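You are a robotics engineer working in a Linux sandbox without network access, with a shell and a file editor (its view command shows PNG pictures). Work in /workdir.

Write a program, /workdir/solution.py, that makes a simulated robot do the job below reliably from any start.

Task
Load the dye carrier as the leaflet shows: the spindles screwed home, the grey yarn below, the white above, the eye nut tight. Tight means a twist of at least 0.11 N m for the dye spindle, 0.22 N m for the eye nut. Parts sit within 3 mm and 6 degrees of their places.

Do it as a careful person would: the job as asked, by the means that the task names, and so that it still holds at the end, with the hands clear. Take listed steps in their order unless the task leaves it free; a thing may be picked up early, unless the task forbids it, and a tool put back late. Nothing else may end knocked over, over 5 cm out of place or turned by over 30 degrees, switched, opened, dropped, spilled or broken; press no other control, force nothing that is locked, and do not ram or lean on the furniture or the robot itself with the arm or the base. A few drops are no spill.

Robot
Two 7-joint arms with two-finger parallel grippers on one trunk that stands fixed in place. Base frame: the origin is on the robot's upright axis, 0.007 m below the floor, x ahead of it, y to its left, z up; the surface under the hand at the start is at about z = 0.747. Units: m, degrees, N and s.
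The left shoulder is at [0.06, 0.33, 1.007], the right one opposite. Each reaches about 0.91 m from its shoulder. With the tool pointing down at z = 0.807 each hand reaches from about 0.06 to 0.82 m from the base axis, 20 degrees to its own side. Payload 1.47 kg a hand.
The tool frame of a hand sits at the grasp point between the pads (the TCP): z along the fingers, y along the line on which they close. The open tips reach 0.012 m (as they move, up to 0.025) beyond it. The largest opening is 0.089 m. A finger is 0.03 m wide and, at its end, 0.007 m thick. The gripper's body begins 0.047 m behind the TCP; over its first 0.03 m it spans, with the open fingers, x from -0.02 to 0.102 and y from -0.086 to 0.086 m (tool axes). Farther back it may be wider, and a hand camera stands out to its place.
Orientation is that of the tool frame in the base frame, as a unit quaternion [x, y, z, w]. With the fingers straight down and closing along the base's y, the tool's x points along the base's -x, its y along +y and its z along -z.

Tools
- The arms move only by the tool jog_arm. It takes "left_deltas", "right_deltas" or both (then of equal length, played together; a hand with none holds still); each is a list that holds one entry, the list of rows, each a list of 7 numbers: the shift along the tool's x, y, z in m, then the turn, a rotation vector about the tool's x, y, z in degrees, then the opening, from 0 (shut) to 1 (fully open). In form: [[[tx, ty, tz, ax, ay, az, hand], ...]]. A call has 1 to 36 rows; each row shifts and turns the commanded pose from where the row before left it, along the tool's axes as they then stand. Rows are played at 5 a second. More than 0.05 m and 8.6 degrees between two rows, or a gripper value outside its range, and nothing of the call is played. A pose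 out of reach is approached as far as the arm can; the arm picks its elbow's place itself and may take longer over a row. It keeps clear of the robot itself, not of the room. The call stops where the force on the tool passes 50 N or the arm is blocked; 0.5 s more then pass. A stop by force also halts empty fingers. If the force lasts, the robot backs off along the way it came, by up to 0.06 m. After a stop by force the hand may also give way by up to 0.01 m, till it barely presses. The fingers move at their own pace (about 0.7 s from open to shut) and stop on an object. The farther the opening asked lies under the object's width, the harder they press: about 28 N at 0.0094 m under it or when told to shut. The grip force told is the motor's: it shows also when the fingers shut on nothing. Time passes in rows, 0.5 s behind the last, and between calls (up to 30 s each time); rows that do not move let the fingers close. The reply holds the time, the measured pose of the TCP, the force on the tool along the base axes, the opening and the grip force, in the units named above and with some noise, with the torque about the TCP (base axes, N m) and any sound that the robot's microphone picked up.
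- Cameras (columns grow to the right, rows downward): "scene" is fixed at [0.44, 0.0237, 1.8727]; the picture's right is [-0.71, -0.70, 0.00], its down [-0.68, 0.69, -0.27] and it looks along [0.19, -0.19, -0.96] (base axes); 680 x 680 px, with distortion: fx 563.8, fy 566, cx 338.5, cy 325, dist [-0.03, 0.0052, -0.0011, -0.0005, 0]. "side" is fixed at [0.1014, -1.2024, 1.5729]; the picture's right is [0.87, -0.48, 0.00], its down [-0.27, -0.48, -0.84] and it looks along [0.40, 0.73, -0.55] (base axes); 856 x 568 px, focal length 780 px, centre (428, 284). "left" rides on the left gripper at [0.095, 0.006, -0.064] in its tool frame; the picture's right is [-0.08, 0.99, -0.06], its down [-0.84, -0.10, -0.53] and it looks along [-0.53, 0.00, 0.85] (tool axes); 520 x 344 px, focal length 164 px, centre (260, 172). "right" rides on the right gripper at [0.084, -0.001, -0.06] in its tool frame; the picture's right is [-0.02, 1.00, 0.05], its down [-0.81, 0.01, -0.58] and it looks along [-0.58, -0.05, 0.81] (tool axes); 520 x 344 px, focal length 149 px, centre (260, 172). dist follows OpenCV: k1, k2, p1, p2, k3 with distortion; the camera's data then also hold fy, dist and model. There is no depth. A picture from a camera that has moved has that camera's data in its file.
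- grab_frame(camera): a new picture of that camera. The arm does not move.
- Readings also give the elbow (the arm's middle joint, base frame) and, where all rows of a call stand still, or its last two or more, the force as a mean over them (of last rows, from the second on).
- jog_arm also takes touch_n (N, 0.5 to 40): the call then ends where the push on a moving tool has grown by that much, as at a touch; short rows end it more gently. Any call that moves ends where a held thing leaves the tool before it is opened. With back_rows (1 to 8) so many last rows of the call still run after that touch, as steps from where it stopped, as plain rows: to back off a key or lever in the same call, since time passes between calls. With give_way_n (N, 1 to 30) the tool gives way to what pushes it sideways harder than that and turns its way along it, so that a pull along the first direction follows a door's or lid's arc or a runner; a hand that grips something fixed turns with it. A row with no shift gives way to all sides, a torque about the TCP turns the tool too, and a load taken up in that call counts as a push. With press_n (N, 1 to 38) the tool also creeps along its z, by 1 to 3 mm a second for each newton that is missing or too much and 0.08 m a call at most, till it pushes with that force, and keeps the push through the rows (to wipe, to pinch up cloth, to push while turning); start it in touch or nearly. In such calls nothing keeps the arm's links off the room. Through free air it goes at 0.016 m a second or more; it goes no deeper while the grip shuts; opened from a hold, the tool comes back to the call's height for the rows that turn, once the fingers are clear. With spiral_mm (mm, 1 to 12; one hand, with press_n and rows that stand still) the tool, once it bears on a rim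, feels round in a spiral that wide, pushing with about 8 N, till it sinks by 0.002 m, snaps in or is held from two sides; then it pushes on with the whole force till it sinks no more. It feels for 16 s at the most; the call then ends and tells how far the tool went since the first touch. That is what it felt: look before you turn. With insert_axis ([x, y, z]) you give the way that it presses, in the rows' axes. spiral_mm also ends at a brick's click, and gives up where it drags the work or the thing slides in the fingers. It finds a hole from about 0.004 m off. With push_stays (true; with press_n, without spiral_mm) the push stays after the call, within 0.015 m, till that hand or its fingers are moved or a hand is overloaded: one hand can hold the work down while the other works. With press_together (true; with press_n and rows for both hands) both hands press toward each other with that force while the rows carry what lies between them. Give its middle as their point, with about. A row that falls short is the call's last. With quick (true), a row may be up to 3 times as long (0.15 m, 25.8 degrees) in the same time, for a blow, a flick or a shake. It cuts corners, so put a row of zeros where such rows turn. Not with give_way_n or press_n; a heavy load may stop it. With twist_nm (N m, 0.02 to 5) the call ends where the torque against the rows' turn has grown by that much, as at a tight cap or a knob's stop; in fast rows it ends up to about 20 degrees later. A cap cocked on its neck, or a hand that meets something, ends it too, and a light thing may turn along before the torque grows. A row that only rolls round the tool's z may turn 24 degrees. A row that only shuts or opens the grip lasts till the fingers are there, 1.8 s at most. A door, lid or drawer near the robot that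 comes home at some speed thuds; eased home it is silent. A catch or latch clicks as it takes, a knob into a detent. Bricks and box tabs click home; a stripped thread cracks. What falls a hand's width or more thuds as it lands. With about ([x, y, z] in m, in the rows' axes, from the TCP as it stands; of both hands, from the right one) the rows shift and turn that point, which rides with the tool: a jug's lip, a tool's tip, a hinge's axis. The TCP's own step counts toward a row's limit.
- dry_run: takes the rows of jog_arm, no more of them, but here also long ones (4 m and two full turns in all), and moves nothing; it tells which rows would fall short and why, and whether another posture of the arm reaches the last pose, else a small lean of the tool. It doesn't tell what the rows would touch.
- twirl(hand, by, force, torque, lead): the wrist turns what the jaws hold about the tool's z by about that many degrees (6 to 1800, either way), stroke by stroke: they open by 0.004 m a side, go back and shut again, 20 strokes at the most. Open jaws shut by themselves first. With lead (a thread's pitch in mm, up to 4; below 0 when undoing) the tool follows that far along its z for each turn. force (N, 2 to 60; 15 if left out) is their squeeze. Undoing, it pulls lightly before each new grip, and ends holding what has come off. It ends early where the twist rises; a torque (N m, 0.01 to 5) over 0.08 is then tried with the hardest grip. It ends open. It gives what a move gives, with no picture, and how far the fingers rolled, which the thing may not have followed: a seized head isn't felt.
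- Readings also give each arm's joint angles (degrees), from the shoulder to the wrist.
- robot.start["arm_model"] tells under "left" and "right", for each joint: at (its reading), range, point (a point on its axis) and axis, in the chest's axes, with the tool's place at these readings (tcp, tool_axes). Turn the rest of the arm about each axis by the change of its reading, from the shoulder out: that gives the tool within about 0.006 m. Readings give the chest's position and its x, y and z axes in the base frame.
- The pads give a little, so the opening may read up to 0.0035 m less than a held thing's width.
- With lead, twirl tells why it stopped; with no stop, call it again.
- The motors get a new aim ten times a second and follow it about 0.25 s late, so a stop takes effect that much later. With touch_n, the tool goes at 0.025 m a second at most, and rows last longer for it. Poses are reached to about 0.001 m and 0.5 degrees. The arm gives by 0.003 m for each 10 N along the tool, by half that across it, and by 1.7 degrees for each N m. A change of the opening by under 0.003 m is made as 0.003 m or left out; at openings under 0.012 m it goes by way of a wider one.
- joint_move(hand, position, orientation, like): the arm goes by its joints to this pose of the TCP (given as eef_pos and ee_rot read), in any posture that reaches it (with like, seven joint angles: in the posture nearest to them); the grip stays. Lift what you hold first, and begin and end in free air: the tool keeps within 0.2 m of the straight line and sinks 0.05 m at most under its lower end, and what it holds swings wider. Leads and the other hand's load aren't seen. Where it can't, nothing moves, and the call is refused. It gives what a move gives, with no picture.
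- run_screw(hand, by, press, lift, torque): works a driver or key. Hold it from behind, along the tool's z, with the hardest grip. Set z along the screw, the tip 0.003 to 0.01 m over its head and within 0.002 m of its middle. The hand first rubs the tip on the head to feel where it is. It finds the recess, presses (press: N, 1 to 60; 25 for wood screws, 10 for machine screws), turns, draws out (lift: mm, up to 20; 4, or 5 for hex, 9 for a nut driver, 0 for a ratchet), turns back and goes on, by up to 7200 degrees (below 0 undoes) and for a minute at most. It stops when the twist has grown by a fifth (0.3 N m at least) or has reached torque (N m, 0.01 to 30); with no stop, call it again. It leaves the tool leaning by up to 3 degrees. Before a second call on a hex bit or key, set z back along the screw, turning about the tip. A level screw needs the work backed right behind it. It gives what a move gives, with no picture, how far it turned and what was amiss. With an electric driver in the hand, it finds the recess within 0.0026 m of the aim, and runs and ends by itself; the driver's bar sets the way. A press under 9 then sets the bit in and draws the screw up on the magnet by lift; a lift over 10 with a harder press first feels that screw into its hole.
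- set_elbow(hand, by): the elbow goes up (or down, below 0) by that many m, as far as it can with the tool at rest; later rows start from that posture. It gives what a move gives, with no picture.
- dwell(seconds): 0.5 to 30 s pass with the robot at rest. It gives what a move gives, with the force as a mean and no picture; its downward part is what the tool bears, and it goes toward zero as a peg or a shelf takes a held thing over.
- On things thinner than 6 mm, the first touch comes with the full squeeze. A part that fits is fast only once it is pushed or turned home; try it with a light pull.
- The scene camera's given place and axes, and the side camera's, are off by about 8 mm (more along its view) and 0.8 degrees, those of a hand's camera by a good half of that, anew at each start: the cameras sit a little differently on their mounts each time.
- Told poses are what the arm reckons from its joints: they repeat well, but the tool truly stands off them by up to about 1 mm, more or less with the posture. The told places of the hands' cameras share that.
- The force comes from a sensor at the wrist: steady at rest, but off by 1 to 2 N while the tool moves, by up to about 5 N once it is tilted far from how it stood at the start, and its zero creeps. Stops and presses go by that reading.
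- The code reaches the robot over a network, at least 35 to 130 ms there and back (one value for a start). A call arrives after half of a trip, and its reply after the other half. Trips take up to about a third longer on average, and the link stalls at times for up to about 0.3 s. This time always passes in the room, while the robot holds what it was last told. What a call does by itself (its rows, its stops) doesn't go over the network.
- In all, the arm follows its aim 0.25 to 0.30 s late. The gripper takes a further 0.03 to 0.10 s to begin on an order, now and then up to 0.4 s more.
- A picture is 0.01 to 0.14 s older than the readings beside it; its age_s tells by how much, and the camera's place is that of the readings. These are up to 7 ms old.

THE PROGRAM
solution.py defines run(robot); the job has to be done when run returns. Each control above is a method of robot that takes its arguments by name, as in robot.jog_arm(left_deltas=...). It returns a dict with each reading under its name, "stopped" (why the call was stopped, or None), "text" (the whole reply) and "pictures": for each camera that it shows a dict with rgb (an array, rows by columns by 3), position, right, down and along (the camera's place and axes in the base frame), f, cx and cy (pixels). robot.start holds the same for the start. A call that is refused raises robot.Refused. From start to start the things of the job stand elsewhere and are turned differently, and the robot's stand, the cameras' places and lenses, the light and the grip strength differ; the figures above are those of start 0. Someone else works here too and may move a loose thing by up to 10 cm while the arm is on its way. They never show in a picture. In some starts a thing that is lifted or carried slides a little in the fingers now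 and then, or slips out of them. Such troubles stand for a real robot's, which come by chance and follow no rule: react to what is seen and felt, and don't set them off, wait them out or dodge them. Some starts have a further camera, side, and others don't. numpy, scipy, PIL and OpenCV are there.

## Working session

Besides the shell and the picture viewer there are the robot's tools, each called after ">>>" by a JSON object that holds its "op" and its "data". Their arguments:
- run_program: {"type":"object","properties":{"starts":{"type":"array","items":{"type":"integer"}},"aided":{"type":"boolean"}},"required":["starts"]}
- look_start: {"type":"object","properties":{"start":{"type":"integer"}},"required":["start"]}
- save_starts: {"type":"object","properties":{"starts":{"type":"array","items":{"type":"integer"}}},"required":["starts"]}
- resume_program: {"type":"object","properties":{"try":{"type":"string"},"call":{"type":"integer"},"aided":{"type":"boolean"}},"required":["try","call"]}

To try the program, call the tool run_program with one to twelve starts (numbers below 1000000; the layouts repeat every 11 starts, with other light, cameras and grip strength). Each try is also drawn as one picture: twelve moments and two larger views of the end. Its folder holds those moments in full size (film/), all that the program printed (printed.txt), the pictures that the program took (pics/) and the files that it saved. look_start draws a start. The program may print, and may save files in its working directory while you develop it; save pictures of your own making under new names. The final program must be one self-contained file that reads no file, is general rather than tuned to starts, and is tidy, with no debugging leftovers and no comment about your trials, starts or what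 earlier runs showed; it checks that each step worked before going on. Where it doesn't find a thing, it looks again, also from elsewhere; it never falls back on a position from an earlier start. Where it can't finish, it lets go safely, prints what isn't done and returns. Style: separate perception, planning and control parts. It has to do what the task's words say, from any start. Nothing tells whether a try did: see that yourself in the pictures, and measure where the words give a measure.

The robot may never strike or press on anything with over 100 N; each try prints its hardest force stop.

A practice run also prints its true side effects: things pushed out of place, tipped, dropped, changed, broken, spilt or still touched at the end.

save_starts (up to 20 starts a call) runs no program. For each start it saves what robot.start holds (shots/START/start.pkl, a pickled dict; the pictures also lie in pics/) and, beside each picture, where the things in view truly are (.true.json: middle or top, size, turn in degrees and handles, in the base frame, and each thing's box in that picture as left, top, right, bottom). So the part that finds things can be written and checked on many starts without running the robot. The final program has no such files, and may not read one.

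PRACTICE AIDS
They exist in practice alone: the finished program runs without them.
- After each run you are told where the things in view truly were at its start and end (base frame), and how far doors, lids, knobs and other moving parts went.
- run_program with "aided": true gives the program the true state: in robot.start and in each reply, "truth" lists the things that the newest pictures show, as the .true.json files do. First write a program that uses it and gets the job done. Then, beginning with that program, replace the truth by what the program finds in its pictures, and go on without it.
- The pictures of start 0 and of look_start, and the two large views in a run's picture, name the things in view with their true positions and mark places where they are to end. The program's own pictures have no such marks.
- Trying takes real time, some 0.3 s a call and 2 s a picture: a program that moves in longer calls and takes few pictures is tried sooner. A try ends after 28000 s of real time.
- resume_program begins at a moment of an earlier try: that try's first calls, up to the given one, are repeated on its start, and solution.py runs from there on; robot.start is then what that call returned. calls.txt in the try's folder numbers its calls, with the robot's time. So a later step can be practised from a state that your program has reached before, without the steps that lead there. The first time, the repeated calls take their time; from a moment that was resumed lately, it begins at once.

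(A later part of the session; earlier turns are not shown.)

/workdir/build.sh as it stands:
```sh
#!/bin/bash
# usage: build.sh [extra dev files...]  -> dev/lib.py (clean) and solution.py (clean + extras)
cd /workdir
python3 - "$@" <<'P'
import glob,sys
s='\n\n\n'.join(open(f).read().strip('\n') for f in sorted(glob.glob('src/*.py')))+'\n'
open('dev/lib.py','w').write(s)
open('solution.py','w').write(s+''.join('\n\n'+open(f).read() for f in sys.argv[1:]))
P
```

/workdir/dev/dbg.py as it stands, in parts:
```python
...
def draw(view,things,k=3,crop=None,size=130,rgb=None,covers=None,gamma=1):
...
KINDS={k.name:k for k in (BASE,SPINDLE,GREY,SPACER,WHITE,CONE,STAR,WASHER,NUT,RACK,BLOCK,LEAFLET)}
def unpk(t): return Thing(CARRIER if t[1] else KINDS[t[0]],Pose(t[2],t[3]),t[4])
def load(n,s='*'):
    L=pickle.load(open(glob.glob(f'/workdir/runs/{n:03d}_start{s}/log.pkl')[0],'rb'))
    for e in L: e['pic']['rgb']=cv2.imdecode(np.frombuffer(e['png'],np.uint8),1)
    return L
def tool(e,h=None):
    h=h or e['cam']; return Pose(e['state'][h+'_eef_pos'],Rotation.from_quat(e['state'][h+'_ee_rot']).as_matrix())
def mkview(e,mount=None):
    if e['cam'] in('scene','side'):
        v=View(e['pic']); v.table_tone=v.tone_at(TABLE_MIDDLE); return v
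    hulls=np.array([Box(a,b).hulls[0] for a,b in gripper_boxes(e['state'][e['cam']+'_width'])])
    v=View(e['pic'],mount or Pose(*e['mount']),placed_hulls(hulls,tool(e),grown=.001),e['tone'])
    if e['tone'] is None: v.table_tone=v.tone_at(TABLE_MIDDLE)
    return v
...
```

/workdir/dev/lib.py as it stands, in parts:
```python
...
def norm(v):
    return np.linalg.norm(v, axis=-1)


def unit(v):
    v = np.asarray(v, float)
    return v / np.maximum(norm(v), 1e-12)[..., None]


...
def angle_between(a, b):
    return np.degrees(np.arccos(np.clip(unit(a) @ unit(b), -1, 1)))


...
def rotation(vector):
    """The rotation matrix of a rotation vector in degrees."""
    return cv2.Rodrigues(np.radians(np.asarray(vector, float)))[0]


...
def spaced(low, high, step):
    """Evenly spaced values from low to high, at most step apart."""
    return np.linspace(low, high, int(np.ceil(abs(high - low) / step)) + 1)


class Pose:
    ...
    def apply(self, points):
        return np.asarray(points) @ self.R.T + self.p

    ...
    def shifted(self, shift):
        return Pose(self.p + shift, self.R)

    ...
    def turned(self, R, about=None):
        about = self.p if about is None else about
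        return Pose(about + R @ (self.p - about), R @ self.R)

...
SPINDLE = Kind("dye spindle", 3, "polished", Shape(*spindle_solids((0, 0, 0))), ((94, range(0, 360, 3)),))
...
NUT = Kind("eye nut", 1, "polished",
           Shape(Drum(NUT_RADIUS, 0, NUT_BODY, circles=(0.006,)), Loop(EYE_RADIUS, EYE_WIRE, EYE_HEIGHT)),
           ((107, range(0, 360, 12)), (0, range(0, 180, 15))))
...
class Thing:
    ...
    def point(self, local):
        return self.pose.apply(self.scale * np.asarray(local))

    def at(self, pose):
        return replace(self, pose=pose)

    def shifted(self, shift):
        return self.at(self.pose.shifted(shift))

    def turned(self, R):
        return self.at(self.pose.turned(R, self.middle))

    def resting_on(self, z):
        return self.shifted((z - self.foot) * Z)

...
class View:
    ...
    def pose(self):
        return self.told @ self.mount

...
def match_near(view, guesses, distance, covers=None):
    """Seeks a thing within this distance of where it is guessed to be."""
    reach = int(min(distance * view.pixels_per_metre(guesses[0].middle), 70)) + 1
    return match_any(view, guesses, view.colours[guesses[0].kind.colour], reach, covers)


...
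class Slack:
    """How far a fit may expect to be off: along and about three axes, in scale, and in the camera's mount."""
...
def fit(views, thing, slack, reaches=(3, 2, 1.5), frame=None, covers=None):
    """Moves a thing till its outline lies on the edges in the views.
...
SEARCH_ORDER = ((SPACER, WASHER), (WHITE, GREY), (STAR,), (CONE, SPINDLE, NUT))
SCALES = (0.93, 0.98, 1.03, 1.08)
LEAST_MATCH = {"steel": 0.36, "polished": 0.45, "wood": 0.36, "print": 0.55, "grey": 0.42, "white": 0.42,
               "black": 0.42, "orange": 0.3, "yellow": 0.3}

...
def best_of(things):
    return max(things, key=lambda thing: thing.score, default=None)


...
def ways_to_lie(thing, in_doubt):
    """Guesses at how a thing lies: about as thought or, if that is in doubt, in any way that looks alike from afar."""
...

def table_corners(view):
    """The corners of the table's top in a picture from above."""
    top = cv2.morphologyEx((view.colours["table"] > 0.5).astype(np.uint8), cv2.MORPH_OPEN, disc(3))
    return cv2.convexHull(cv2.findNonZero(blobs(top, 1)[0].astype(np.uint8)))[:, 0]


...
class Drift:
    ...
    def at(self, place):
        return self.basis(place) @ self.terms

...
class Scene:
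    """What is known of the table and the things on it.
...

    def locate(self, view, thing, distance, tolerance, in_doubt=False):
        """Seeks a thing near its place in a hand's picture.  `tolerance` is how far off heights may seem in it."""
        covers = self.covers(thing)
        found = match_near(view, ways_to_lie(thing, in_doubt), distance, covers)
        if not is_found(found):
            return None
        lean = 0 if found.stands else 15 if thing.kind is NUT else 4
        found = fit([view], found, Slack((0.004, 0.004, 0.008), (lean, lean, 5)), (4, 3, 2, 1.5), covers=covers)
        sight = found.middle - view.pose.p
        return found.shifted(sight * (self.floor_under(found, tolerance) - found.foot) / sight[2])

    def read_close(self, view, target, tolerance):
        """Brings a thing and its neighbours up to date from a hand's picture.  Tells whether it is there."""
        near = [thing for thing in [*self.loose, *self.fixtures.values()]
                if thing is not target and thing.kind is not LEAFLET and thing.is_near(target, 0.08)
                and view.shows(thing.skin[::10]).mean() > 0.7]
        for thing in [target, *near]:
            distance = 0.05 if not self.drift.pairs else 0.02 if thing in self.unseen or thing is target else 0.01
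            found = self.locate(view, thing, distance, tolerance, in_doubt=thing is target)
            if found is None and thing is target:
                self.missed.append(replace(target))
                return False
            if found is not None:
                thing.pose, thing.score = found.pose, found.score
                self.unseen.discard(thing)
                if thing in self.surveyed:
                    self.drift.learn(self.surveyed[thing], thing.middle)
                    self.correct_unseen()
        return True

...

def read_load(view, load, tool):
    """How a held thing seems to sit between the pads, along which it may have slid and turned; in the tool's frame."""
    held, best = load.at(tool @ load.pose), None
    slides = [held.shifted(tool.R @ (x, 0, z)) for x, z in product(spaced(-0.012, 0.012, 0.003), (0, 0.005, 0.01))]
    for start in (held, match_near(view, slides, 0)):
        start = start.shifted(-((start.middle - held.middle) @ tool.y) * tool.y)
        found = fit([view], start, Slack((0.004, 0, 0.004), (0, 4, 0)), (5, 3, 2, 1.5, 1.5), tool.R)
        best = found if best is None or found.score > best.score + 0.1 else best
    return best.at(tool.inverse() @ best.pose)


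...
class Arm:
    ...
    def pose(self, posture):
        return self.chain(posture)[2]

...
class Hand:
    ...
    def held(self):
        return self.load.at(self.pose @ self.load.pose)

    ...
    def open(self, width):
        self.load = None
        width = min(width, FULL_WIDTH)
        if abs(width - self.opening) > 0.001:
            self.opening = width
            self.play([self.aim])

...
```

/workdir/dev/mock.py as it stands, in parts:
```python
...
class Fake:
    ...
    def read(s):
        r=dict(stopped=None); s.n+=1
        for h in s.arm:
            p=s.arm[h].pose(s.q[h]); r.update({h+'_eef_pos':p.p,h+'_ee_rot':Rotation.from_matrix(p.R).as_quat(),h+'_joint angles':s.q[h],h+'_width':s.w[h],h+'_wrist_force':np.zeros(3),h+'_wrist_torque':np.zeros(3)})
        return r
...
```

```bash
cd /workdir; ./sm 26; for s in 12 14 19; do ./t 26 $s | grep -E "TOUCH \[|SCALE|PEG" | sed 's/package //; s/sealing //' | tr -s ' ' | tr '\n' ';' | cut -c1-1700; echo; done
```

```text
== 026_start12 CHECKPOINT 911 step 25 tighten_nut 
   386 (ck 373) 11 stack MISHAP the grey package slipped out of the right hand
   463 (ck 434) 12 stack MISHAP the grey package slipped out of the left hand
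   971 (ck 911) 25 tighten_nut MISHAP the eye nut stands 3 mm too high
   999 (ck 911) 25 tighten_nut MISHAP the eye nut stands 3 mm too high
   1026 (ck 911) 25 tighten_nut MISHAP the eye nut stands 3 mm too high
   1053 (ck 911) 25 tighten_nut MISHAP the eye nut stands 3 mm too high
== 026_start14 CHECKPOINT 871 step 25 tighten_nut 
   23 (ck 0) 0 prepare MISHAP the base doesn't slide
   187 (ck 178) 4 start_screw MISHAP the left hand shut to 30 mm, not on 15 mm
   299 (ck 287) 7 start_screw MISHAP the dye spindle slipped out of the left hand
   320 (ck 287) 7 start_screw MISHAP the right fingers came down on something
   553 (ck 544) 15 stack MISHAP the package spacer slipped out of the left hand
   926 (ck 871) 25 tighten_nut MISHAP the eye nut stands 4 mm too high
== 026_start19 CHECKPOINT 260 step 2 run_spindle_down 
   22 (ck 0) 0 prepare MISHAP the right hand shut to 42 mm, not on 56 mm
   72 (ck 0) 0 prepare MISHAP the base doesn't slide
   96 (ck 0) 0 prepare MISHAP the base doesn't slide
   120 (ck 0) 0 prepare MISHAP the base doesn't slide
   146 (ck 0) 0 prepare MISHAP the base doesn't slide
   275 (ck 260) 2 run_spindle_down MISHAP the dye spindle stands 7 mm too high
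 TOUCH [0.44, -0.1474, 0.742] rise 5.1; TOUCH [0.5459, 0.0289, 0.9169] rise 0.3; SCALE 0.9424 true [0.9424]; TOUCH [0.6037, 0.0273, 0.9036] rise 0.6; TOUCH [0.5186, 0.0794, 0.9036] rise 0.7; TOUCH [0.5149, -0.0201, 0.9036] rise 0.7; PEG grey -0.004 sc 0.9 true [1.7, -0.5, 0.4]; PEG grey -0.006 sc 0.95 true [-1.0, -0.5, 0.4]; PEG grey -0.004 sc 0.91 true [-0.3, -2.2, 0.4]; PEG spacer 0.0 sc 0.91 true [2.0, -1.0, 0.5]; PEG spacer -0.002 sc 0.91 true [0.3, 2.5, 0.5]; PEG spacer -0.002 sc 0.88 true [-0.2, -1.9, 0.5]; PEG white -0.002 sc 0.76 true [1.5, -1.6, 0.6]; PEG white 0.002 sc 0.8 true [0.1, -0.4, 0.6]; PEG white 0.0 sc 0.85 true [-0.2, -1.9, 0.6]; PEG cone 0.0 sc 0.77 true [0.9, -1.6, -0.2]; PEG cone 0.004 sc 0.83 true [-0.7, 0.3, -0.2]; PEG cone -0.002 sc 0.73 true [-1.3, 1.0, -0.2]; PEG cone 0.002 sc 0.83 true [0.2, -1.7, -0.2]; PEG star plate 0.006 sc 0.9 true [15.6, -1.2, 1.3]; PEG star plate 0.006 sc 0.9 true [16.7, -1.4, 1.3]; PEG thick washer -0.002 sc 0.82 true [0.8, -1.2, 1.2]; TOUCH [0.544, 0.0285, 0.9535] rise 3.3; TOUCH [0.544, 0.0285, 0.9535] rise 3.3; TOUCH [0.5439, 0.0293, 0.9535] rise 3.2; TOUCH [0.5437, 0.0292, 0.9535] rise 3.2;

 TOUCH [0.4, -0.1081, 0.742] rise -6.7; TOUCH [0.4, -0.1474, 0.7353] rise 0.0; TOUCH [0.4871, 0.0757, 0.9069] rise 0.8; SCALE 0.9557 true [0.9534]; TOUCH [0.5461, 0.0846, 0.894] rise 0.5; TOUCH [0.4549, 0.1175, 0.894] rise 0.5; TOUCH [0.4688, 0.0183, 0.894] rise 0.3; PEG grey -0.004 sc 0.93 true [1.0, 0.1, 0.4]; PEG grey -0.002 sc 0.92 true [-0.1, 0.7, 0.4]; PEG grey -0.004 sc 0.92 true [0.6, -1.6, 0.4]; PEG spacer 0.0 sc 0.87 true [1.4, 1.2, 0.1]; PEG spacer -0.002 sc 0.9 true [-0.6, 1.7, 0.1]; PEG spacer -0.002 sc 0.9 true [0.7, -2.7, 0.1]; PEG white -0.004 sc 0.85 true [1.7, -0.6, -0.2]; PEG white 0.002 sc 0.85 true [-0.5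, 1.7, -0.2]; PEG white 0.0 sc 0.87 true [0.6, -1.8, -0.2]; PEG cone 0.0 sc 0.73 true [1.0, 0.9, 0.6]; PEG cone 0.002 sc 0.76 true [0.1, 2.4, 0.6]; PEG cone 0.004 sc 0.81 true [-1.1, -1.2, 0.6]; PEG cone -0.002 sc 0.7 true [-0.2, -2.6, 0.6]; PEG star plate 0.0 sc 0.85 true [15.1, 3.1, 1.0]; PEG thick washer -0.002 sc 0.85 true [1.1, -0.5, 1.8]; TOUCH [0.4891, 0.073, 0.9446] rise 3.5;

 TOUCH [0.38, 0.0688, 0.742] rise -7.8; TOUCH [0.38, 0.0491, 0.7342] rise 0.0; TOUCH [0.44, 0.0098, 0.7342] rise -0.1; TOUCH [0.42, 0.0295, 0.7341] rise -0.3; TOUCH [0.64, 0.3046, 0.7338] rise 0.4; TOUCH [0.64, 0.3046, 0.7342] rise -0.1; TOUCH [0.4868, -0.0771, 0.9248] rise -0.5; SCALE 1.0538 true [1.0532]; TOUCH [0.5526, -0.0774, 0.9091] rise 6.7;
```

```bash
cd /workdir && ./t 26 14 | grep -B7 -A1 "doesn't slide"; ./t 26 19 | grep -B2 "doesn't slide"
```

```text
17 44.5 l swing/swing/joint_move 0.4744 0.5723 1.0288 F -0.1 -0.2 0.1 T 0.02 0.0 0.01 w 0.0888 q7 0.6 
18 46.3 l swing/swing/joint_move 0.0907 0.7045 1.0583 F -0.8 0.0 0.1 T 0.02 -0.08 0.02 w 0.0888 q7 0.5 
19 48.5 r swing/swing/joint_move 0.5609 -0.5133 0.9888 F 0.2 -0.6 -0.1 T 0.09 0.03 0.04 w 0.052 q7 -61.4 
20 51.3 r swing/swing/joint_move 0.6445 0.0103 0.8829 F -0.2 -1.0 0.5 T 0.0 -0.02 -0.02 w 0.052 q7 -123.3 
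21 55.9 r bring_base/slide_base/feel 0.6487 0.0623 0.8274 F 0.0 -0.5 0.1 T 0.05 -0.01 -0.01 w 0.052 q7 -125.7 
22 57.0 r slide_base/grip/shuts_on 0.649 0.0624 0.8272 F 1.7 0.2 0.8 T -0.07 0.19 0.24 w 0.0168 q7 -125.8 
23 60.9 r prepare/bring_base/slide_base 0.5836 0.0617 0.8266 F -7.1 -3.4 3.0 T -0.08 -0.02 -0.07 w 0.0168 q7 -134.6  ST 16: TOUCH
MISHAP the base doesn't slide
CHECKPOINT 23 mishap
71 154.7 r slide_base/grip/shuts_on 0.7448 -0.1526 0.8462 F -3.6 0.2 1.2 T -0.1 0.16 -0.09 w 0.0183 q7 -124.0 
72 161.7 r prepare/bring_base/slide_base 0.6147 -0.1252 0.845 F -9.9 -2.7 2.5 T 0.03 0.12 -0.09 w 0.0183 q7 -140.5  ST 33: TOUCH
MISHAP the base doesn't slide
--
95 223.4 r slide_base/grip/shuts_on 0.6118 -0.1288 0.8463 F -3.6 1.4 1.8 T -0.06 0.1 0.06 w 0.0183 q7 30.0 
96 226.6 r prepare/bring_base/slide_base 0.5751 -0.1244 0.8452 F -8.6 1.1 2.3 T 0.01 0.16 -0.18 w 0.0183 q7 24.5  ST 13: TOUCH
MISHAP the base doesn't slide
--
119 286.3 r slide_base/grip/shuts_on 0.5724 -0.1275 0.8457 F -4.1 0.9 2.3 T 0.07 0.06 0.2 w 0.0188 q7 28.1 
120 289.2 r prepare/bring_base/slide_base 0.5439 -0.1153 0.8453 F -7.0 1.6 2.8 T -0.07 0.15 -0.07 w 0.0188 q7 22.8  ST 12: TOUCH
MISHAP the base doesn't slide
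--
145 350.7 l slide_base/grip/shuts_on 0.5472 -0.1106 0.8065 F -3.5 3.0 1.8 T 0.17 0.0 0.09 w 0.0188 q7 59.3 
146 353.7 l prepare/bring_base/slide_base 0.5119 -0.0879 0.8056 F -7.7 6.5 3.9 T 0.13 0.13 0.02 w 0.0188 q7 54.1  ST 12: TOUCH
MISHAP the base doesn't slide
```

```bash
cd /workdir && ./tr 26 19 252 275 | cut -c1-150; echo; ./tr 26 19 17 22| cut -c1-150; echo; ./tr 26 14 180 187| cut -c1-150; ./tr 26 14 305 320 | cut -c1-150
```

```text
252 547.9 r travel/swing/joint_move 0.5254 -0.0012 0.9669 F -0.1 0.2 1.1 w 0.0168 q7 -149.2 
253 548.9 r travel/swing/joint_move 0.5536 -0.076 0.9391 F 0.0 -0.2 1.2 w 0.0168 q7 -159.4 
254 PIC 30 right start_screw/bring_over/look
   LOAD dye spindle d [-1.5, 0.0, 3.1] rot 1.5 sc=0.85 TRUE [0.8, -0.8, 1.6]
   BASE True  m=[0.4873, -0.076, 0.8292] yaw=-1.2  s=1.0538 sc=0.96 moved [-0.9, -0.7, 0.0]
255 550.7 r start_screw/move 0.5498 -0.0772 0.9228 F -0.1 0.0 1.0 w 0.0168 q7 -158.9 
256 551.6 r start_screw/settle/move 0.55 -0.0777 0.9137 F -0.4 0.0 0.9 w 0.0168 q7 -158.9 
257 552.4 r start_screw/settle 0.5499 -0.0777 0.9136 F -0.3 -0.1 0.9 w 0.0168 q7 -158.9 
258 554.6 r start_screw/feel 0.5512 -0.0777 0.9036 F 1.9 -0.4 0.8 w 0.0164 q7 -158.8  ST 8: TOUCH
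259 562.8 r start_screw/turn 0.5529 -0.0799 0.9019 F -1.6 1.2 5.0 w 0.0168 q7 128.1 
260 564.8 r start_screw/is_held_fast 0.5527 -0.0804 0.9019 F 1.8 1.9 0.9 w 0.0164 q7 128.1  ST 6: TOUCH
CHECKPOINT 260 step 2 run_spindle_down 
261 566.6 r run_spindle_down/reach_top/open 0.553 -0.0826 0.901 F 0.1 0.0 0.7 w 0.0293 q7 127.9 
262 567.5 r run_spindle_down/reach_top/move 0.5527 -0.0773 0.9006 F -0.2 -0.3 0.7 w 0.0293 q7 129.3 
263 570.7 r run_spindle_down/roll 0.5526 -0.0765 0.9 F -0.6 0.2 1.2 w 0.0293 q7 -153.5 
264 571.7 r run_spindle_down/grip/shuts_on 0.5522 -0.0776 0.9 F -1.7 -2.0 1.2 w 0.0164 q7 -153.4 
265 575.9 r run_spindle_down/roll 0.5527 -0.0784 0.8985 F -0.3 -3.1 1.2 w 0.0164 q7 153.3 
266 577.1 r run_spindle_down/open 0.5523 -0.0766 0.8992 F 0.3 -0.2 0.9 w 0.0288 q7 152.8 
267 580.6 r run_spindle_down/roll 0.5531 -0.0767 0.8992 F -0.2 0.0 0.5 w 0.0293 q7 -152.5 
268 581.8 r run_spindle_down/grip/shuts_on 0.553 -0.0775 0.899 F -0.6 -2.1 1.0 w 0.0168 q7 -152.4 
269 582.9 r run_spindle_down/roll 0.5529 -0.0773 0.8989 F 0.1 -0.9 1.1 w 0.0168 q7 -126.9  ST 3: the torque grew by the amount asked
270 583.9 r run_spindle_down/open 0.5529 -0.0773 0.8989 F -0.5 0.3 0.9 w 0.0293 q7 -126.4 
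271 584.9 r run_spindle_down/check_height/move 0.5529 -0.0773 0.9538 F 0.1 -0.3 0.4 w 0.0293 q7 -126.6 
272 585.9 r _to2/touch/open 0.5531 -0.0772 0.9543 F 0.2 -0.2 0.6 w 0.0 q7 -126.6 
273 586.8 r _to2/touch/move 0.5533 -0.0776 0.9476 F 0.0 0.0 0.7 w 0.0 q7 -126.5 
274 588.8 r _to2/touch/feel 0.553 -0.0774 0.94 F -0.3 -0.3 1.4 w 0.0 q7 -126.5  ST 7: TOUCH
275 589.8 r _to2/touch/move 0.5527 -0.0775 0.9965 F -0.1 0.3 0.6 w 0.0 q7 -126.6 
   TOUCH [0.5526, -0.0774, 0.9091] rise 6.7
MISHAP the dye spindle stands 7 mm too high
CHECKPOINT 275 mishap

17 PIC 1 right look_at_base/look_from/look
   SEE True  m=[0.7484, -0.1506, 0.8285] yaw=41.2  s=1.0452 sc=0.96 moved [-5.0, -13.9, 0.0] err [2.4, -1.6, -0.5]
18 47.7 r travel/swing/joint_move 0.524 -0.1214 0.8613 F -0.2 0.2 0.5 w 0.0888 q7 4.6 
19 PIC 2 right pick/look_from/look
   SEE True grey package m=[0.5226, -0.1199, 0.7583] yaw=-0.0  s=1.0452 sc=0.98 moved [-1.6, 1.7, 0.0] err [2.6, -1.9, 0.3]
20 48.9 r pick/descend/move 0.5224 -0.1196 0.8389 F -0.2 -0.3 0.2 w 0.0741 q7 4.9 
21 51.7 r pick/descend/feel 0.5223 -0.1198 0.7861 F -0.2 0.1 0.3 w 0.0741 q7 5.1 
22 52.8 r pick/grip/shuts_on 0.5223 -0.1198 0.7861 F -0.1 0.0 0.2 w 0.042 q7 5.1 
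MISHAP the right hand shut to 42 mm, not on 56 mm
CHECKPOINT 22 mishap

180 353.7 r swing/swing/joint_move 0.5407 -0.522 0.963 F 0.3 -0.2 0.3 w 0.0488 q7 -64.0 
181 356.5 r swing/swing/joint_move 0.0935 -0.7056 1.0581 F -0.1 -0.4 0.0 w 0.0488 q7 0.7 
182 359.2 l swing/swing/joint_move 0.4965 0.7007 1.0118 F -0.6 -0.1 -0.3 w 0.0888 q7 53.3 
183 361.1 l swing/swing/joint_move 0.7561 0.2718 0.8465 F -0.4 -0.2 -0.6 w 0.0888 q7 105.9 
184 PIC 20 left pick/look_from/look
   SEE True dye spindle m=[0.7627, 0.2659, 0.7502] yaw=8.1 z=[0.139, -0.984, -0.107] s=0.9557 sc=0.65 moved [2.6, 15.0, -0.5] err [-16.3, 104.9, 10.2]
185 363.7 l pick/descend/move 0.7597 0.2887 0.824 F -0.4 -0.2 -0.2 w 0.0329 q7 104.8 
186 366.4 l pick/descend/feel 0.7592 0.2921 0.7712 F -0.4 0.1 -0.1 w 0.0329 q7 105.0 
187 367.4 l pick/grip/shuts_on 0.7591 0.2921 0.7712 F -0.4 0.1 -0.1 w 0.0304 q7 105.0 
MISHAP the left hand shut to 30 mm, not on 15 mm
CHECKPOINT 187 mishap
305 594.5 l pick/look_from/open 0.0924 0.7051 1.0581 F -0.3 -0.2 -0.2 w 0.0888 q7 0.8 
306 597.0 l swing/swing/joint_move 0.4293 0.6516 0.9724 F -0.2 0.1 -0.1 w 0.0888 q7 43.8 dq=7
307 598.8 l swing/swing/joint_move 0.6304 0.2928 0.8421 F -0.3 -0.1 -0.3 w 0.0888 q7 86.0 
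308 PIC 29 left pick/look_from/look
   SEE True dye spindle m=[0.6264, 0.2717, 0.751] yaw=-15.1 z=[-0.261, -0.965, 0.007] s=0.9557 sc=0.71 moved [-0.2, 3.0, 3.4] err [2.4, 2.7, -8.0]
309 601.3 l pick/descend/move 0.6342 0.3004 0.8213 F -0.3 0.1 -0.1 w 0.0331 q7 78.2 
310 604.1 l pick/descend/feel 0.6339 0.2997 0.7689 F -0.2 0.0 -0.2 w 0.0331 q7 78.2 
311 605.0 l pick/grip/shuts_on 0.6338 0.2997 0.7687 F -0.4 0.1 -0.1 w 0.0149 q7 78.2 
312 606.6 l fetch/pick/move 0.6336 0.3 0.8434 F -0.2 -0.2 -1.5 w 0.0149 q7 78.0 
313 610.9 l travel/swing/joint_move 0.4534 -0.183 1.1352 F 0.6 0.3 -1.6 w 0.0149 q7 34.3 dq=8
314 612.1 l travel/swing/joint_move 0.4536 -0.1837 0.9351 F 0.2 0.2 -1.3 w 0.0149 q7 14.2 
315 PIC 30 left fetch/pass_over/look
   LOAD dye spindle d [5.5, 0.0, -6.9] rot 2.2 sc=0.56 TRUE [-4.0, 0.9, -7.6]
316 613.3 r fetch/pass_over/open 0.0924 -0.7045 1.0578 F 0.1 0.0 -0.1 w 0.0348 q7 0.7 
317 615.0 r swing/swing/joint_move 0.392 -0.5492 1.0644 F -0.3 -0.2 0.3 w 0.0348 q7 -0.8 
318 617.6 r swing/swing/joint_move 0.4601 -0.201 1.071 F 0.1 0.2 -0.3 w 0.0348 q7 -2.5 
319 618.4 r fetch/pass_over/move 0.4596 -0.1978 1.0609 F 0.0 0.5 0.5 w 0.0348 q7 -3.1 
320 619.6 r fetch/pass_over/feel 0.4598 -0.1975 1.0555 F 0.0 -0.1 0.5 w 0.0348 q7 -3.3  ST 3: TOUCH
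MISHAP the right fingers came down on something
CHECKPOINT 320 mishap
```

```bash
cd /workdir && cat > /tmp/a.py <<'E'
exec(open('/workdir/dev/dbg.py').read())
L=load(26,19)
for k in (2,3): print([t['centre'] for t in L[k]['truth'] if 'grey' in t['name']])
L=load(26,14); ims=[]
for k in (20,29,30):
    e=L[k]; v=mkview(e); th=[unpk(t) for t in e['things'] if t[0] in('dye spindle','rack')]
    if e['load']: l=unpk(e['load']); th=[l.at(tool(e)@l.pose)]
    ims.append(draw(v,th,k=2,rgb=e['pic']['rgb']))
e=L[-1]; print(e['tag'],[ (i,x['tag']) for i,x in enumerate(L)][-5:])
e=L[-1]; v=mkview(e); l=unpk(e['load']) ; ims.append(draw(v,[l.at(tool(e)@l.pose)],k=2,rgb=e['pic']['rgb']))
im=np.vstack([np.hstack([i[:,150:900] for i in ims[:2]]),np.hstack([i[:,150:900] for i in ims[2:]])]); cv2.imwrite('v/a.png',im[...,::-1])
E
python3 /tmp/a.py; ./tr 26 14 188 215 | grep -E "SEE|SURVEY|LOAD"; sed -n 1,400p src/30_vision.py
```

```text
[[0.72, 0.11, 0.758], [0.52, -0.118, 0.758], [0.566, -0.468, 0.758]]
[[0.72, 0.11, 0.758], [0.59, -0.106, 0.758], [0.566, -0.468, 0.758]]
start_screw/bring_over/look [(98, 'persist/stack/look'), (99, 'pick/look_from/look'), (100, 'fetch/pass_over/look'), (101, 'pass_over/note_load/look'), (102, 'start_screw/bring_over/look')]
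   SURVEY base(0.49,0.07,0.83) spacer(0.54,-0.06,0.99) spacer(0.54,0.46,0.99) spacer(0.78,0.16,0.99) washer(0.60,0.32,0.98) white(0.50,0.27,0.97) white(0.78,0.07,0.97) grey(0.43,0.22,0.97) g
   SEE True dye spindle m=[0.7645, 0.2589, 0.7479] yaw=8.4 z=[0.145, -0.988, -0.053] s=0.9557 sc=0.84 moved [0.4, 3.3, 0.2] err [-14.5, 97.9, 7.9]
   LOAD dye spindle d [0.1, 0.0, -0.5] rot 0.8 sc=0.89 TRUE [215.7, 185.7, -663.1]
# ======================================================================================================================
# Perception: pictures
# ======================================================================================================================

DIRECTIONS = 12
EDGE_CONTRAST = 0.04


class View:
    """One picture with its camera.

    `mount` corrects the camera's told pose, in the camera's own axes.  `blinds` are the hulls of what is known to
    be in the way.  Colours are judged against the table's, `table_tone`.
    """

    def __init__(self, picture, mount=Pose(), blinds=None, table_tone=None):
        u, _, vt = np.linalg.svd(np.column_stack([picture[key] for key in ("right", "down", "along")]))
        self.told = Pose(picture["position"], u @ vt)
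        self.mount = mount
        self.focus = np.array([picture["f"], picture.get("fy", picture["f"])], float)
        self.centre = np.array([picture["cx"], picture["cy"]]) - 0.5
        self.distortion = np.array(picture.get("dist", np.zeros(5)), float)
        self.tone = np.log(cv2.GaussianBlur(np.asarray(picture["rgb"], np.float32), (0, 0), 0.7) + 8)
        self.size = np.array(self.tone.shape[1::-1])
        self.blinds = np.zeros((0, FACETS + 2, 4)) if blinds is None else blinds
        self.table_tone = table_tone

    @property
    def pose(self):
        return self.told @ self.mount

    def bend(self, xy):
        k1, k2, p1, p2, k3 = self.distortion
        x, y = xy[..., 0], xy[..., 1]
        r2 = x * x + y * y
        gain = 1 + r2 * (k1 + r2 * (k2 + r2 * k3))
        return np.stack([x * gain + 2 * p1 * x * y + p2 * (r2 + 2 * x * x),
                         y * gain + 2 * p2 * x * y + p1 * (r2 + 2 * y * y)], -1)

    def project(self, points, mount=None):
        seen = (self.told @ (mount or self.mount)).local(points)
        return self.bend(seen[..., :2] / np.maximum(seen[..., 2:], 1e-3)) * self.focus + self.centre

    def on_plane(self, pixels, z):
        """Where the rays of these pixels meet the level plane at height z."""
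        target = xy = (np.asarray(pixels, float) - self.centre) / self.focus
        for _ in range(4):
            xy = xy + target - self.bend(xy)
        pose = self.pose
        rays = np.concatenate([xy, np.ones_like(xy[..., :1])], -1) @ pose.R.T
        return pose.p + rays * (z - pose.p[2]) / np.minimum(rays[..., 2:], -1e-3)

    def frames(self, pixels, border=3):
        return np.all((pixels >= border) & (pixels < self.size - 1 - border), axis=-1)

    def shows(self, points):
        """Which points are in the picture and behind no blind."""
        return self.frames(self.project(points)) & ~hidden(points, self.pose.p, self.blinds)

    def pixels_per_metre(self, point):
        return self.focus[0] / max(self.pose.local(point)[2], 0.02)

    def tone_at(self, points):
        """The median colour at these points."""
        columns, rows = np.rint(self.project(points[self.shows(points)])).astype(int).T
        return np.median(self.tone[rows, columns], axis=0)

    @cached_property
    def colours(self):
        """For each colour of the kit, how well each pixel matches it, from 0 to 1."""
        r, g, b = np.moveaxis(self.tone - self.table_tone, 2, 0)
        light, red, blue = (r + g + b) / 3, r - g, b - (r + g) / 2
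        neutral, core = ramp(blue - 0.7 * red, 0.04, 0.1), ramp(blue, 0.5, 0.7)
        around = cv2.medianBlur(np.clip(100 * light + 160, 0, 255).astype(np.uint8), 61) / 100 - 1.6
        glint = ramp(np.abs(light - around), 0.2, 0.4) * ramp(blue, -0.3, -0.2)
        return {
            "table": ramp(np.hypot(red, blue), 0.12, 0.08) * ramp(light, -0.9, -0.7),
            "core": core,
            "orange": ramp(red, 0.24, 0.34) * ramp(blue, -0.2, -0.35),
            "yellow": ramp(red, 0.36, 0.28) * ramp(blue, -0.22, -0.38),
            "black": ramp(light, -0.55, -0.85) * (1 - core),
            "white": np.maximum(neutral * ramp(light, -0.25, 0.05), core),
            "grey": np.maximum(neutral * ramp(light, 0.1, -0.1), core),
            "steel": neutral * (1 - core),
            "polished": np.maximum(neutral, glint) * (1 - core),
            "wood": (1 - neutral) * ramp(blue, -0.45, -0.35) * ramp(light, -0.45, -0.2),
            "print": ramp(cv2.blur(self.edges.max(0), (51, 51)), 0.1, 0.55),
            "hole": ramp(cv2.morphologyEx(light, cv2.MORPH_BLACKHAT, disc(6)), 0.25, 0.45),
        }

    @cached_property
    def relief(self):
        """Lightness and two colour differences, in which edges are sought."""
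        r, g, b = np.moveaxis(np.exp(self.tone) / 140, 2, 0)
        return np.dstack([(r + g + b) / 3, r - g, 1.5 * (b - (r + g) / 2)])

    @cached_property
    def edges(self):
        """For each direction, how clearly an edge faces that way at or beside each pixel."""
        gx, gy = (cv2.Sobel(self.relief, -1, *order, scale=1 / 8) for order in ((1, 0), (0, 1)))
        xx, xy, yy = (cv2.GaussianBlur((a * b).sum(2), (0, 0), 0.7) for a, b in ((gx, gx), (gx, gy), (gy, gy)))
        strength = np.sqrt(np.hypot(xx - yy, 2 * xy))
        strength = strength ** 2 / (strength ** 2 + (EDGE_CONTRAST / 2) ** 2)
        facing = np.arctan2(2 * xy, xx - yy) / 2
        maps = [strength * ramp(np.abs(np.cos(facing - np.pi * k / DIRECTIONS)), 0.85, 0.97) for k in range(DIRECTIONS)]
        return np.array([(m + cv2.dilate(m, np.ones((3, 3), np.uint8))) / 2 for m in maps])

    def outline(self, thing, covers=None):
        """The visible outline of a thing: points in its own frame, their pixels, and the normals in the picture."""
        eye = self.pose.p
        local, tangents = thing.kind.shape.outline(thing.pose.local(eye) / thing.scale)
        points = thing.point(local)
        pixels = self.project(points)
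        along = self.project(points + 0.0005 * tangents @ thing.pose.R.T) - pixels
        hulls = [thing.hulls(-0.0003), self.blinds] + ([] if covers is None else [covers])
        keep = self.frames(pixels) & ~hidden(points, eye, np.concatenate(hulls))
        return local[keep], pixels[keep], unit(along[keep])[:, ::-1] * (1, -1)

    def silhouette(self, thing, grown=0):
        """The mask of the pixels that a thing covers, grown by so many pixels."""
        mask = np.zeros(self.tone.shape[:2], np.uint8)
        for solid in thing.kind.shape.solids:
            pixels = np.clip(self.project(thing.point(solid.skin)), -2000, 2000)
            cv2.fillConvexPoly(mask, cv2.convexHull(np.rint(pixels).astype(np.int32)), 1)
        return cv2.dilate(mask, disc(grown)) > 0

    def nearest_edges(self, pixels, normals, reach):
        """How far along each normal the likeliest edge lies, and how clear it is."""
        steps = np.arange(-reach - 1, reach + 1.01, 0.5)
        line = pixels[:, None] + steps[:, None] * normals[:, None]
        aside = normals[:, None, ::-1] * (1, -1)
        profile = np.mean([cv2.remap(self.relief, (line + k * aside).astype(np.float32), None, cv2.INTER_CUBIC,
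                                     borderMode=cv2.BORDER_REPLICATE) for k in (-0.8, 0, 0.8)], axis=0)
        slope = norm(profile[:, 2:] - profile[:, :-2])
        before, here, after, steps = slope[:, :-2], slope[:, 1:-1], slope[:, 2:], steps[2:-2]
        merit = np.sqrt(here) * ((here >= before) & (here > after)) * np.exp(-0.7 * (steps / reach) ** 2)
        best = np.arange(len(pixels)), merit.argmax(1)
        before, here, after = before[best], here[best], after[best]
        between = np.clip((before - after) / np.minimum(before - 2 * here + after, -1e-9), -1, 1) / 4
        return steps[best[1]] + between, ramp(here, EDGE_CONTRAST / 4, EDGE_CONTRAST) * (merit[best] > 0)


def disc(radius):
    return cv2.getStructuringElement(cv2.MORPH_ELLIPSE, (2 * int(radius) + 1,) * 2)


def window_means(maps, layers, pixels, reach):
    """The mean of the maps at these pixels, for each shift of the pixels within `reach`."""
    first = np.rint(pixels).astype(int) - reach
    corner, span = first.min(0), 2 * reach + 1
    columns, rows = (np.arange(a, b) for a, b in zip(corner, first.max(0) + span))
    patch = maps[:, np.clip(rows, 0, maps.shape[1] - 1)[:, None], np.clip(columns, 0, maps.shape[2] - 1)]
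    total = np.zeros(span[::-1], np.float32)
    for layer, (column, row) in zip(layers, first - corner):
        total += patch[layer, row:row + span[1], column:column + span[0]]
    return total / len(first)


def match(view, thing, paint, reach, covers=None):
    """Slides a thing's picture by up to `reach` pixels each way; gives it where its edges and `paint` fit best."""
    reach = np.broadcast_to(reach, 2)
    _, pixels, normals = view.outline(thing, covers)
    skin = thing.skin
    skin = (thing.middle + 0.9 * (skin - thing.middle))[::len(skin) // 100 + 1]
    skin = skin[view.shows(skin)]
    if len(pixels) < 15 or len(skin) < 15:
        return replace(thing, score=0.0)
    some = slice(None, None, len(pixels) // 200 + 1)
    layers = np.rint(np.arctan2(normals[some, 1], normals[some, 0]) * DIRECTIONS / np.pi).astype(int) % DIRECTIONS
    edge = window_means(view.edges, layers, pixels[some], reach)
    colour = window_means(paint[None], np.zeros(len(skin), int), view.project(skin), reach)
    score = edge * np.sqrt(colour)
    row, column = np.unravel_index(score.argmax(), score.shape)
    middle = view.on_plane(view.project(thing.middle) - reach + (column, row), thing.middle[2])
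    return replace(thing, pose=thing.pose.shifted(middle - thing.middle), score=float(score[row, column]))


def core_share(view, thing):
    """How much of the middle of a standing package's upper face has the blue of its core."""
    face = thing.middle + thing.height / 2 * Z + 0.008 * rim(0.008, EDGE_STEP)
    columns, rows = np.clip(np.rint(view.project(face)).astype(int), 0, view.size - 1).T
    return float(view.colours["core"][rows, columns].mean())


def match_any(view, guesses, paint, reach, covers=None):
    """Of several guesses at how one thing lies, the one that matches well and leaves little paint around it."""
    def merit(thing):
        around = view.silhouette(thing, 6) & ~view.silhouette(thing, 2)
        return thing.score * (1.2 - paint[around].sum() / max(around.sum(), 1))

    found = [match(view, thing, paint, reach, covers) for thing in guesses]
    for thing in found:
        if thing.kind.shape is PACKAGE:
            thing.score *= ramp(core_share(view, thing), 0, 0.3) if thing.stands else 0.7
    return max(sorted(found, key=lambda thing: thing.score)[-12:], key=merit)


def match_near(view, guesses, distance, covers=None):
    """Seeks a thing within this distance of where it is guessed to be."""
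    reach = int(min(distance * view.pixels_per_metre(guesses[0].middle), 70)) + 1
    return match_any(view, guesses, view.colours[guesses[0].kind.colour], reach, covers)


@dataclass(frozen=True)
class Slack:
    """How far a fit may expect to be off: along and about three axes, in scale, and in the camera's mount."""
    shift: tuple = (0.01, 0.01, 0)
    turn: tuple = (0, 0, 0)
    scale: float = 0.0
    mount: tuple = (0, 0, 0, 0, 0, 0)

    @property
    def spread(self):
        return np.array([*self.shift, *self.turn, self.scale, *self.mount])


def fit(views, thing, slack, reaches=(3, 2, 1.5), frame=None, covers=None):
    """Moves a thing till its outline lies on the edges in the views.

    The slack is along the axes of `frame`.  Where it frees the camera's mount, the views get the mount found.
    The thing's score becomes the share of its visible outline that lies on an edge.
    """
    spread, frame = slack.spread, np.eye(3) if frame is None else frame
    free = np.flatnonzero(spread)

    def state(x):
        full = np.zeros(len(spread))
        full[free] = x * spread[free]
        pose = thing.pose.turned(rotation(frame @ full[3:6]), thing.middle).shifted(frame @ full[:3])
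        return replace(thing, pose=pose, scale=thing.scale * (1 + full[6])), Pose(full[7:10], rotation(full[10:]))

    def misses(x):
        moved, change = state(x)
        return np.concatenate([((view.project(moved.point(local), mount @ change) - edge) * normals).sum(1)
                               for view, mount, local, edge, normals in pairs])

    x, mounts = np.zeros(len(free)), [view.mount for view in views]
    for reach in reaches:
        pairs, clarity = [], []
        for view, mount in zip(views, mounts):
            local, pixels, normals = view.outline(state(x)[0], covers)
            if len(local):
                offsets, clear = view.nearest_edges(pixels, normals, reach)
                pairs.append((view, mount, local, pixels + offsets[:, None] * normals, normals))
                clarity.append(clear)
        if sum(map(len, clarity)) < 12:
            return replace(thing, score=0.0)
        clarity, miss = np.concatenate(clarity), misses(x)
        slopes = np.column_stack([(misses(x + 0.01 * way) - miss) / 0.01 for way in np.eye(len(x))])
        step = np.zeros(len(x))
        for _ in range(6):
            weighted = slopes.T * clarity / (1 + ((miss + slopes @ step) / (0.35 * reach)) ** 2)
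            step = np.linalg.solve(weighted @ slopes + np.eye(len(x)), -weighted @ miss - x)
        x = x + step
        for view, mount in zip(views, mounts):
            view.mount = mount @ state(x)[1]
    return replace(state(x)[0], score=float(np.mean(clarity * (np.abs(misses(x)) < 1))))
```

View /workdir/v/a.png

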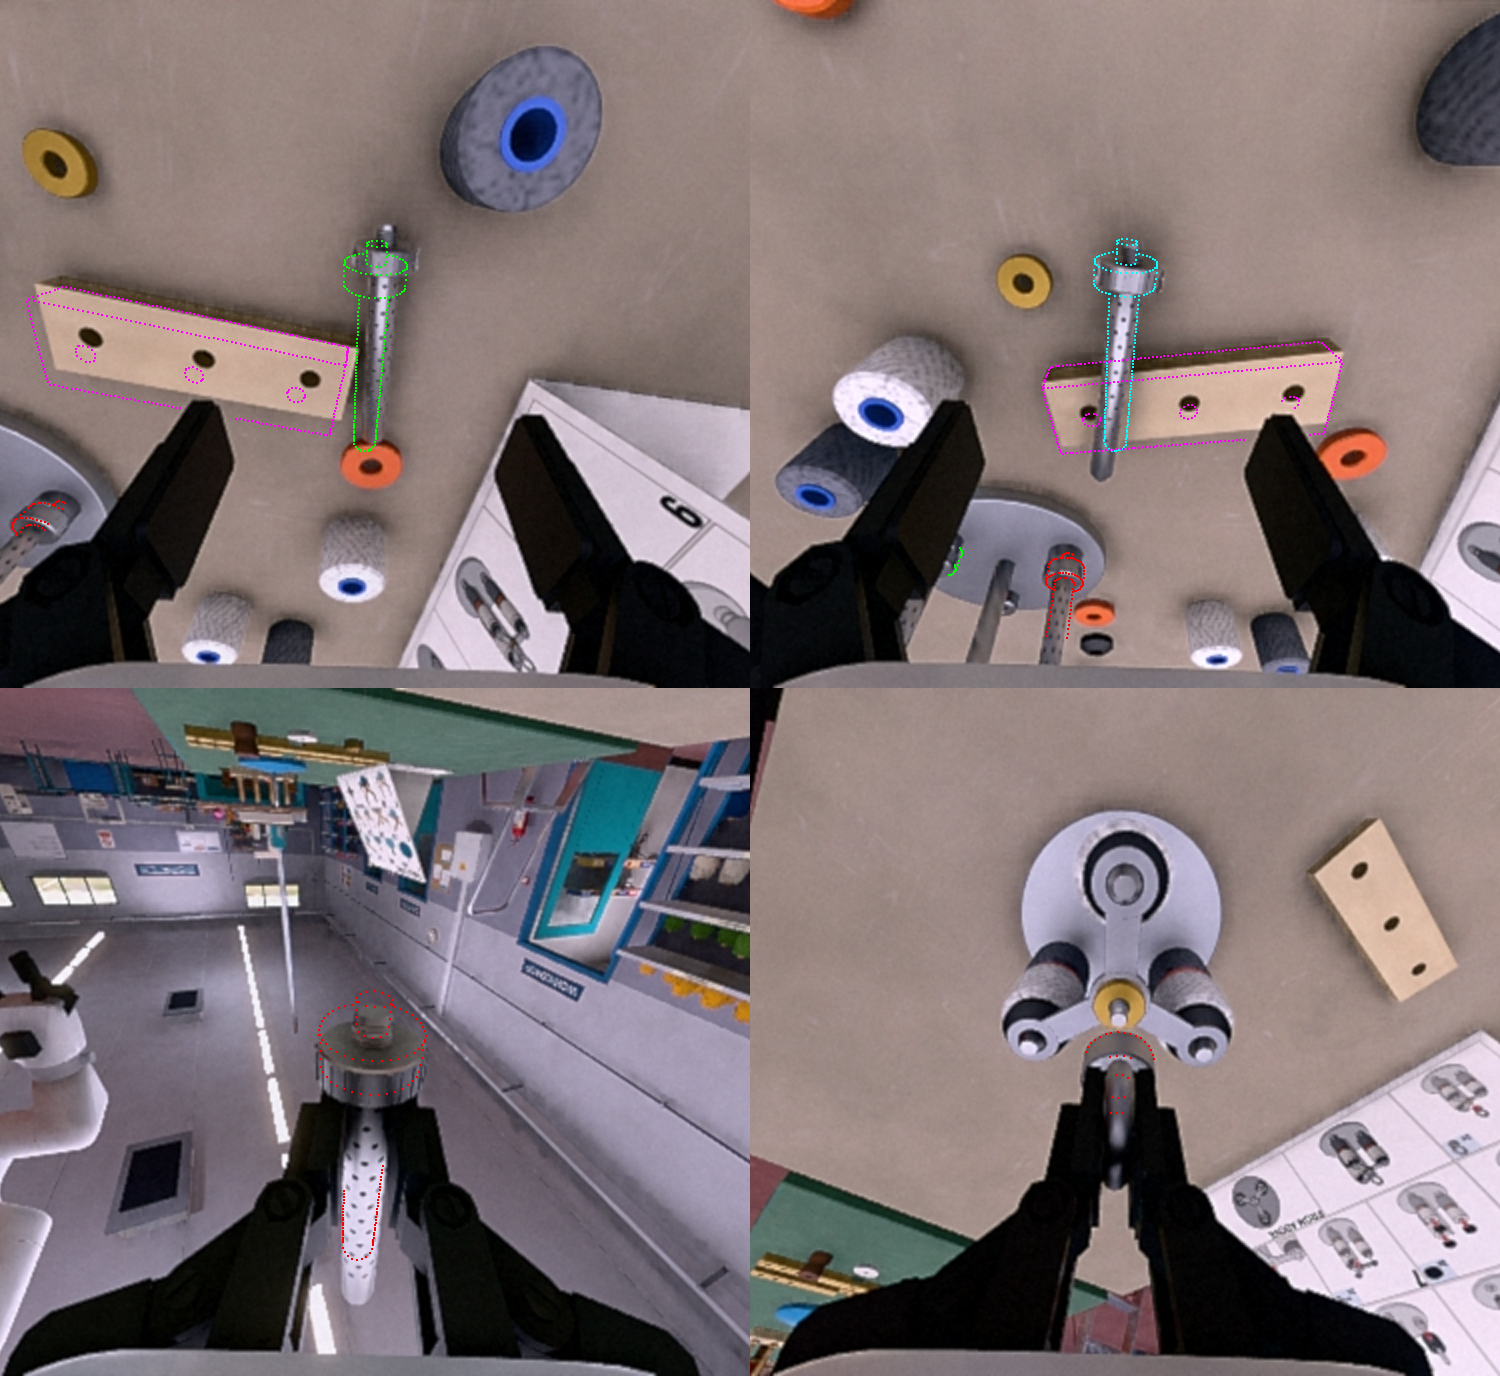

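```bash
cd /workdir && cp dev/lib.py /tmp/lib_old.py && python3 - <<'E'
from dev.sub import sub
sub('src/40_survey.py',("""def table_corners(view):""","""def leaning_ways(spindle, floor):
    \"\"\"A lying spindle as it is, and with either end propped up on something.\"\"\"
    across, tilt = unit(np.cross(Z, spindle.pose.z)), angle_between(spindle.pose.z, Z)
    return [spindle] + [spindle.turned(rotation((lean - tilt) * across)).resting_on(floor) for lean in SPINDLE_TILTS]


def table_corners(view):"""),
("SCALES = (0.93, 0.98, 1.03, 1.08)\n","SCALES = (0.93, 0.98, 1.03, 1.08)\nSPINDLE_TILTS = (94, 89, 84, 79, 73, 100, 106)\n"),
("""        lean = 0 if found.stands else 15 if thing.kind is NUT else 4
        found = fit([view], found, Slack((0.004, 0.004, 0.008), (lean, lean, 5)), (4, 3, 2, 1.5), covers=covers)
""","""        lean = 0 if found.stands else 15 if thing.kind is NUT else 4
        slack = Slack((0.004, 0.004, 0.008), (lean, lean, 5))
        starts = [match_near(view, ways_to_lie(guess, False), 0.012, covers)
                  for guess in (leaning_ways(found, self.table) if thing.kind is SPINDLE else [found])]
        found = best_of(fit([view], start, slack, (4, 3, 2, 1.5), covers=covers) for start in starts)
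"""),
("""    slides = [held.shifted(tool.R @ (x, 0, z)) for x, z in product(spaced(-0.012, 0.012, 0.003), (0, 0.005, 0.01))]
    for start in (held, match_near(view, slides, 0)):
""","""    slides = [tool.R @ (x, 0, z) for x, z in product(spaced(-0.012, 0.012, 0.003), (-0.005, 0, 0.005, 0.01))]
    leans = [held.turned(rotation(lean * tool.y)) for lean in ((0, -6, 6, -12, 12) if load.kind is SPINDLE else (0,))]
    for start in [held] + [match_near(view, list(map(leaning.shifted, slides)), 0) for leaning in leans]:
"""))
E
./build.sh; cat > dev/t_close.py <<'E'
exec(open('/workdir/dev/dbg.py').read())
import lib,inspect,re
old=open('/tmp/lib_old.py').read()
import textwrap
ns=dict(vars(lib)); exec(textwrap.dedent(old[old.index('    def locate'):old.index('    def read_close')]),ns); exec(old[old.index('def read_load'):old.index('# ====',old.index('def read_load'))],ns)
kind=KINDS[sys.argv[1]]; out=[]
for d in sorted(glob.glob('/workdir/runs/02[56]_*')):
    n,s=re.findall(r'(\d+)_start(\d+)',d)[0]
    for i,e in enumerate(load(int(n),s)):
        tr=[np.array(t['centre']) for t in e['truth'] or [] if kind.name.split()[-1] in t['name']]
        er=lambda t:'' if t is None or not tr or norm(min((c-t.middle for c in tr),key=norm))>.03 else f' e{norm(min((c-t.middle for c in tr),key=norm))*1000:.1f}'
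        if sys.argv[2]=='see' and e['tag'].startswith('pick/look_from'):
            S=Scene(); th=[unpk(t) for t in e['things']]; S.base=th[0]; S.loose=th[1:]; S.table=e['table']; T=tool(e)
            t=min(th,key=lambda t:norm(t.middle-T.apply((0,0,.095))))
            if t.kind is not kind: continue
            v=mkview(e); t0=time.time(); b=S.locate(v,t,.02,.005,True); dt=time.time()-t0; a=ns['locate'](S,v,t,.02,.005,True)
        elif sys.argv[2]=='load' and e['load'] and e['load'][0]==kind.name:
            v=mkview(e); l=unpk(e['load']); T=tool(e); t0=time.time(); b=read_load(v,l,T); dt=time.time()-t0; a=ns['read_load'](v,l,T); a,b=a.at(T@a.pose),b.at(T@b.pose)
        else: continue
        if a is None or b is None: out.append(f'{s}/{i} none'); continue
        dd=norm(a.point([0*Z,.1*Z])-b.point([0*Z,.1*Z])).max()
        out.append(f'{b.score:.2f}{er(b)}' if dd<.0015 else f'[{s}/{i} {a.score:.2f}{er(a)} -> {b.score:.2f}{er(b)} d{dd*1000:.0f} tilt{angle_between(a.pose.z,Z):.0f}>{angle_between(b.pose.z,Z):.0f}]')
print(sys.argv[1:],f'{dt:.1f}s',' | '.join(out))
E
export OMP_NUM_THREADS=1; python3 dev/t_close.py "dye spindle" see & python3 dev/t_close.py "dye spindle" load; wait
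```

```text
['dye spindle', 'see'] 0.2s 0.78 | 0.84 | [12/20 0.75 -> 0.88 d2 tilt88>88] | [12/25 0.79 e4.0 -> 0.84 e0.9 d5 tilt92>89] | 0.72 | [14/20 0.65 -> 0.83 d9 tilt96>93] | 0.82 | 0.81 e0.7 | [14/29 0.71 e8.7 -> 0.92 e6.1 d18 tilt90>77] | 0.75 e1.7 | 0.85 e1.2 | 0.95 e0.8
['dye spindle', 'load'] 0.5s 0.89 | 0.91 | 0.81 | 0.90 | 0.78 | 0.91 | 0.79 | 0.77 | 0.84 | 0.88 | 0.85 | 0.71 | 0.68 e3.9 | 0.83 e4.3 | 0.67 | 0.81 | 0.81 | 0.89 | 0.86 | 0.88 | 0.91 e2.9 | 0.90 e1.7 | 0.79 e3.6 | 0.82 e4.2 | 0.42 | 0.79 | 0.71 | 0.86 | 0.82 e2.4 | 0.90 e1.1 | 0.74 | 0.83 | 0.39 | 0.82 e2.4 | 0.89 e1.4 | 0.90 | 0.89 | 0.88 | 0.90 | 0.75 | 0.93 | 0.90 | 0.89 | 0.83 | 0.83 | 0.85 e1.3 | 0.86 e1.1 | 0.83 e2.2 | 0.83 | 0.93 | 0.90 | 0.89 | 0.92 | 0.88 | 0.56 e9.6 | 0.81 e1.5 | 0.91 e1.1 | 0.89 e1.4 | 0.89 e2.0 | 0.85 e1.4 | 0.85 e2.6
```

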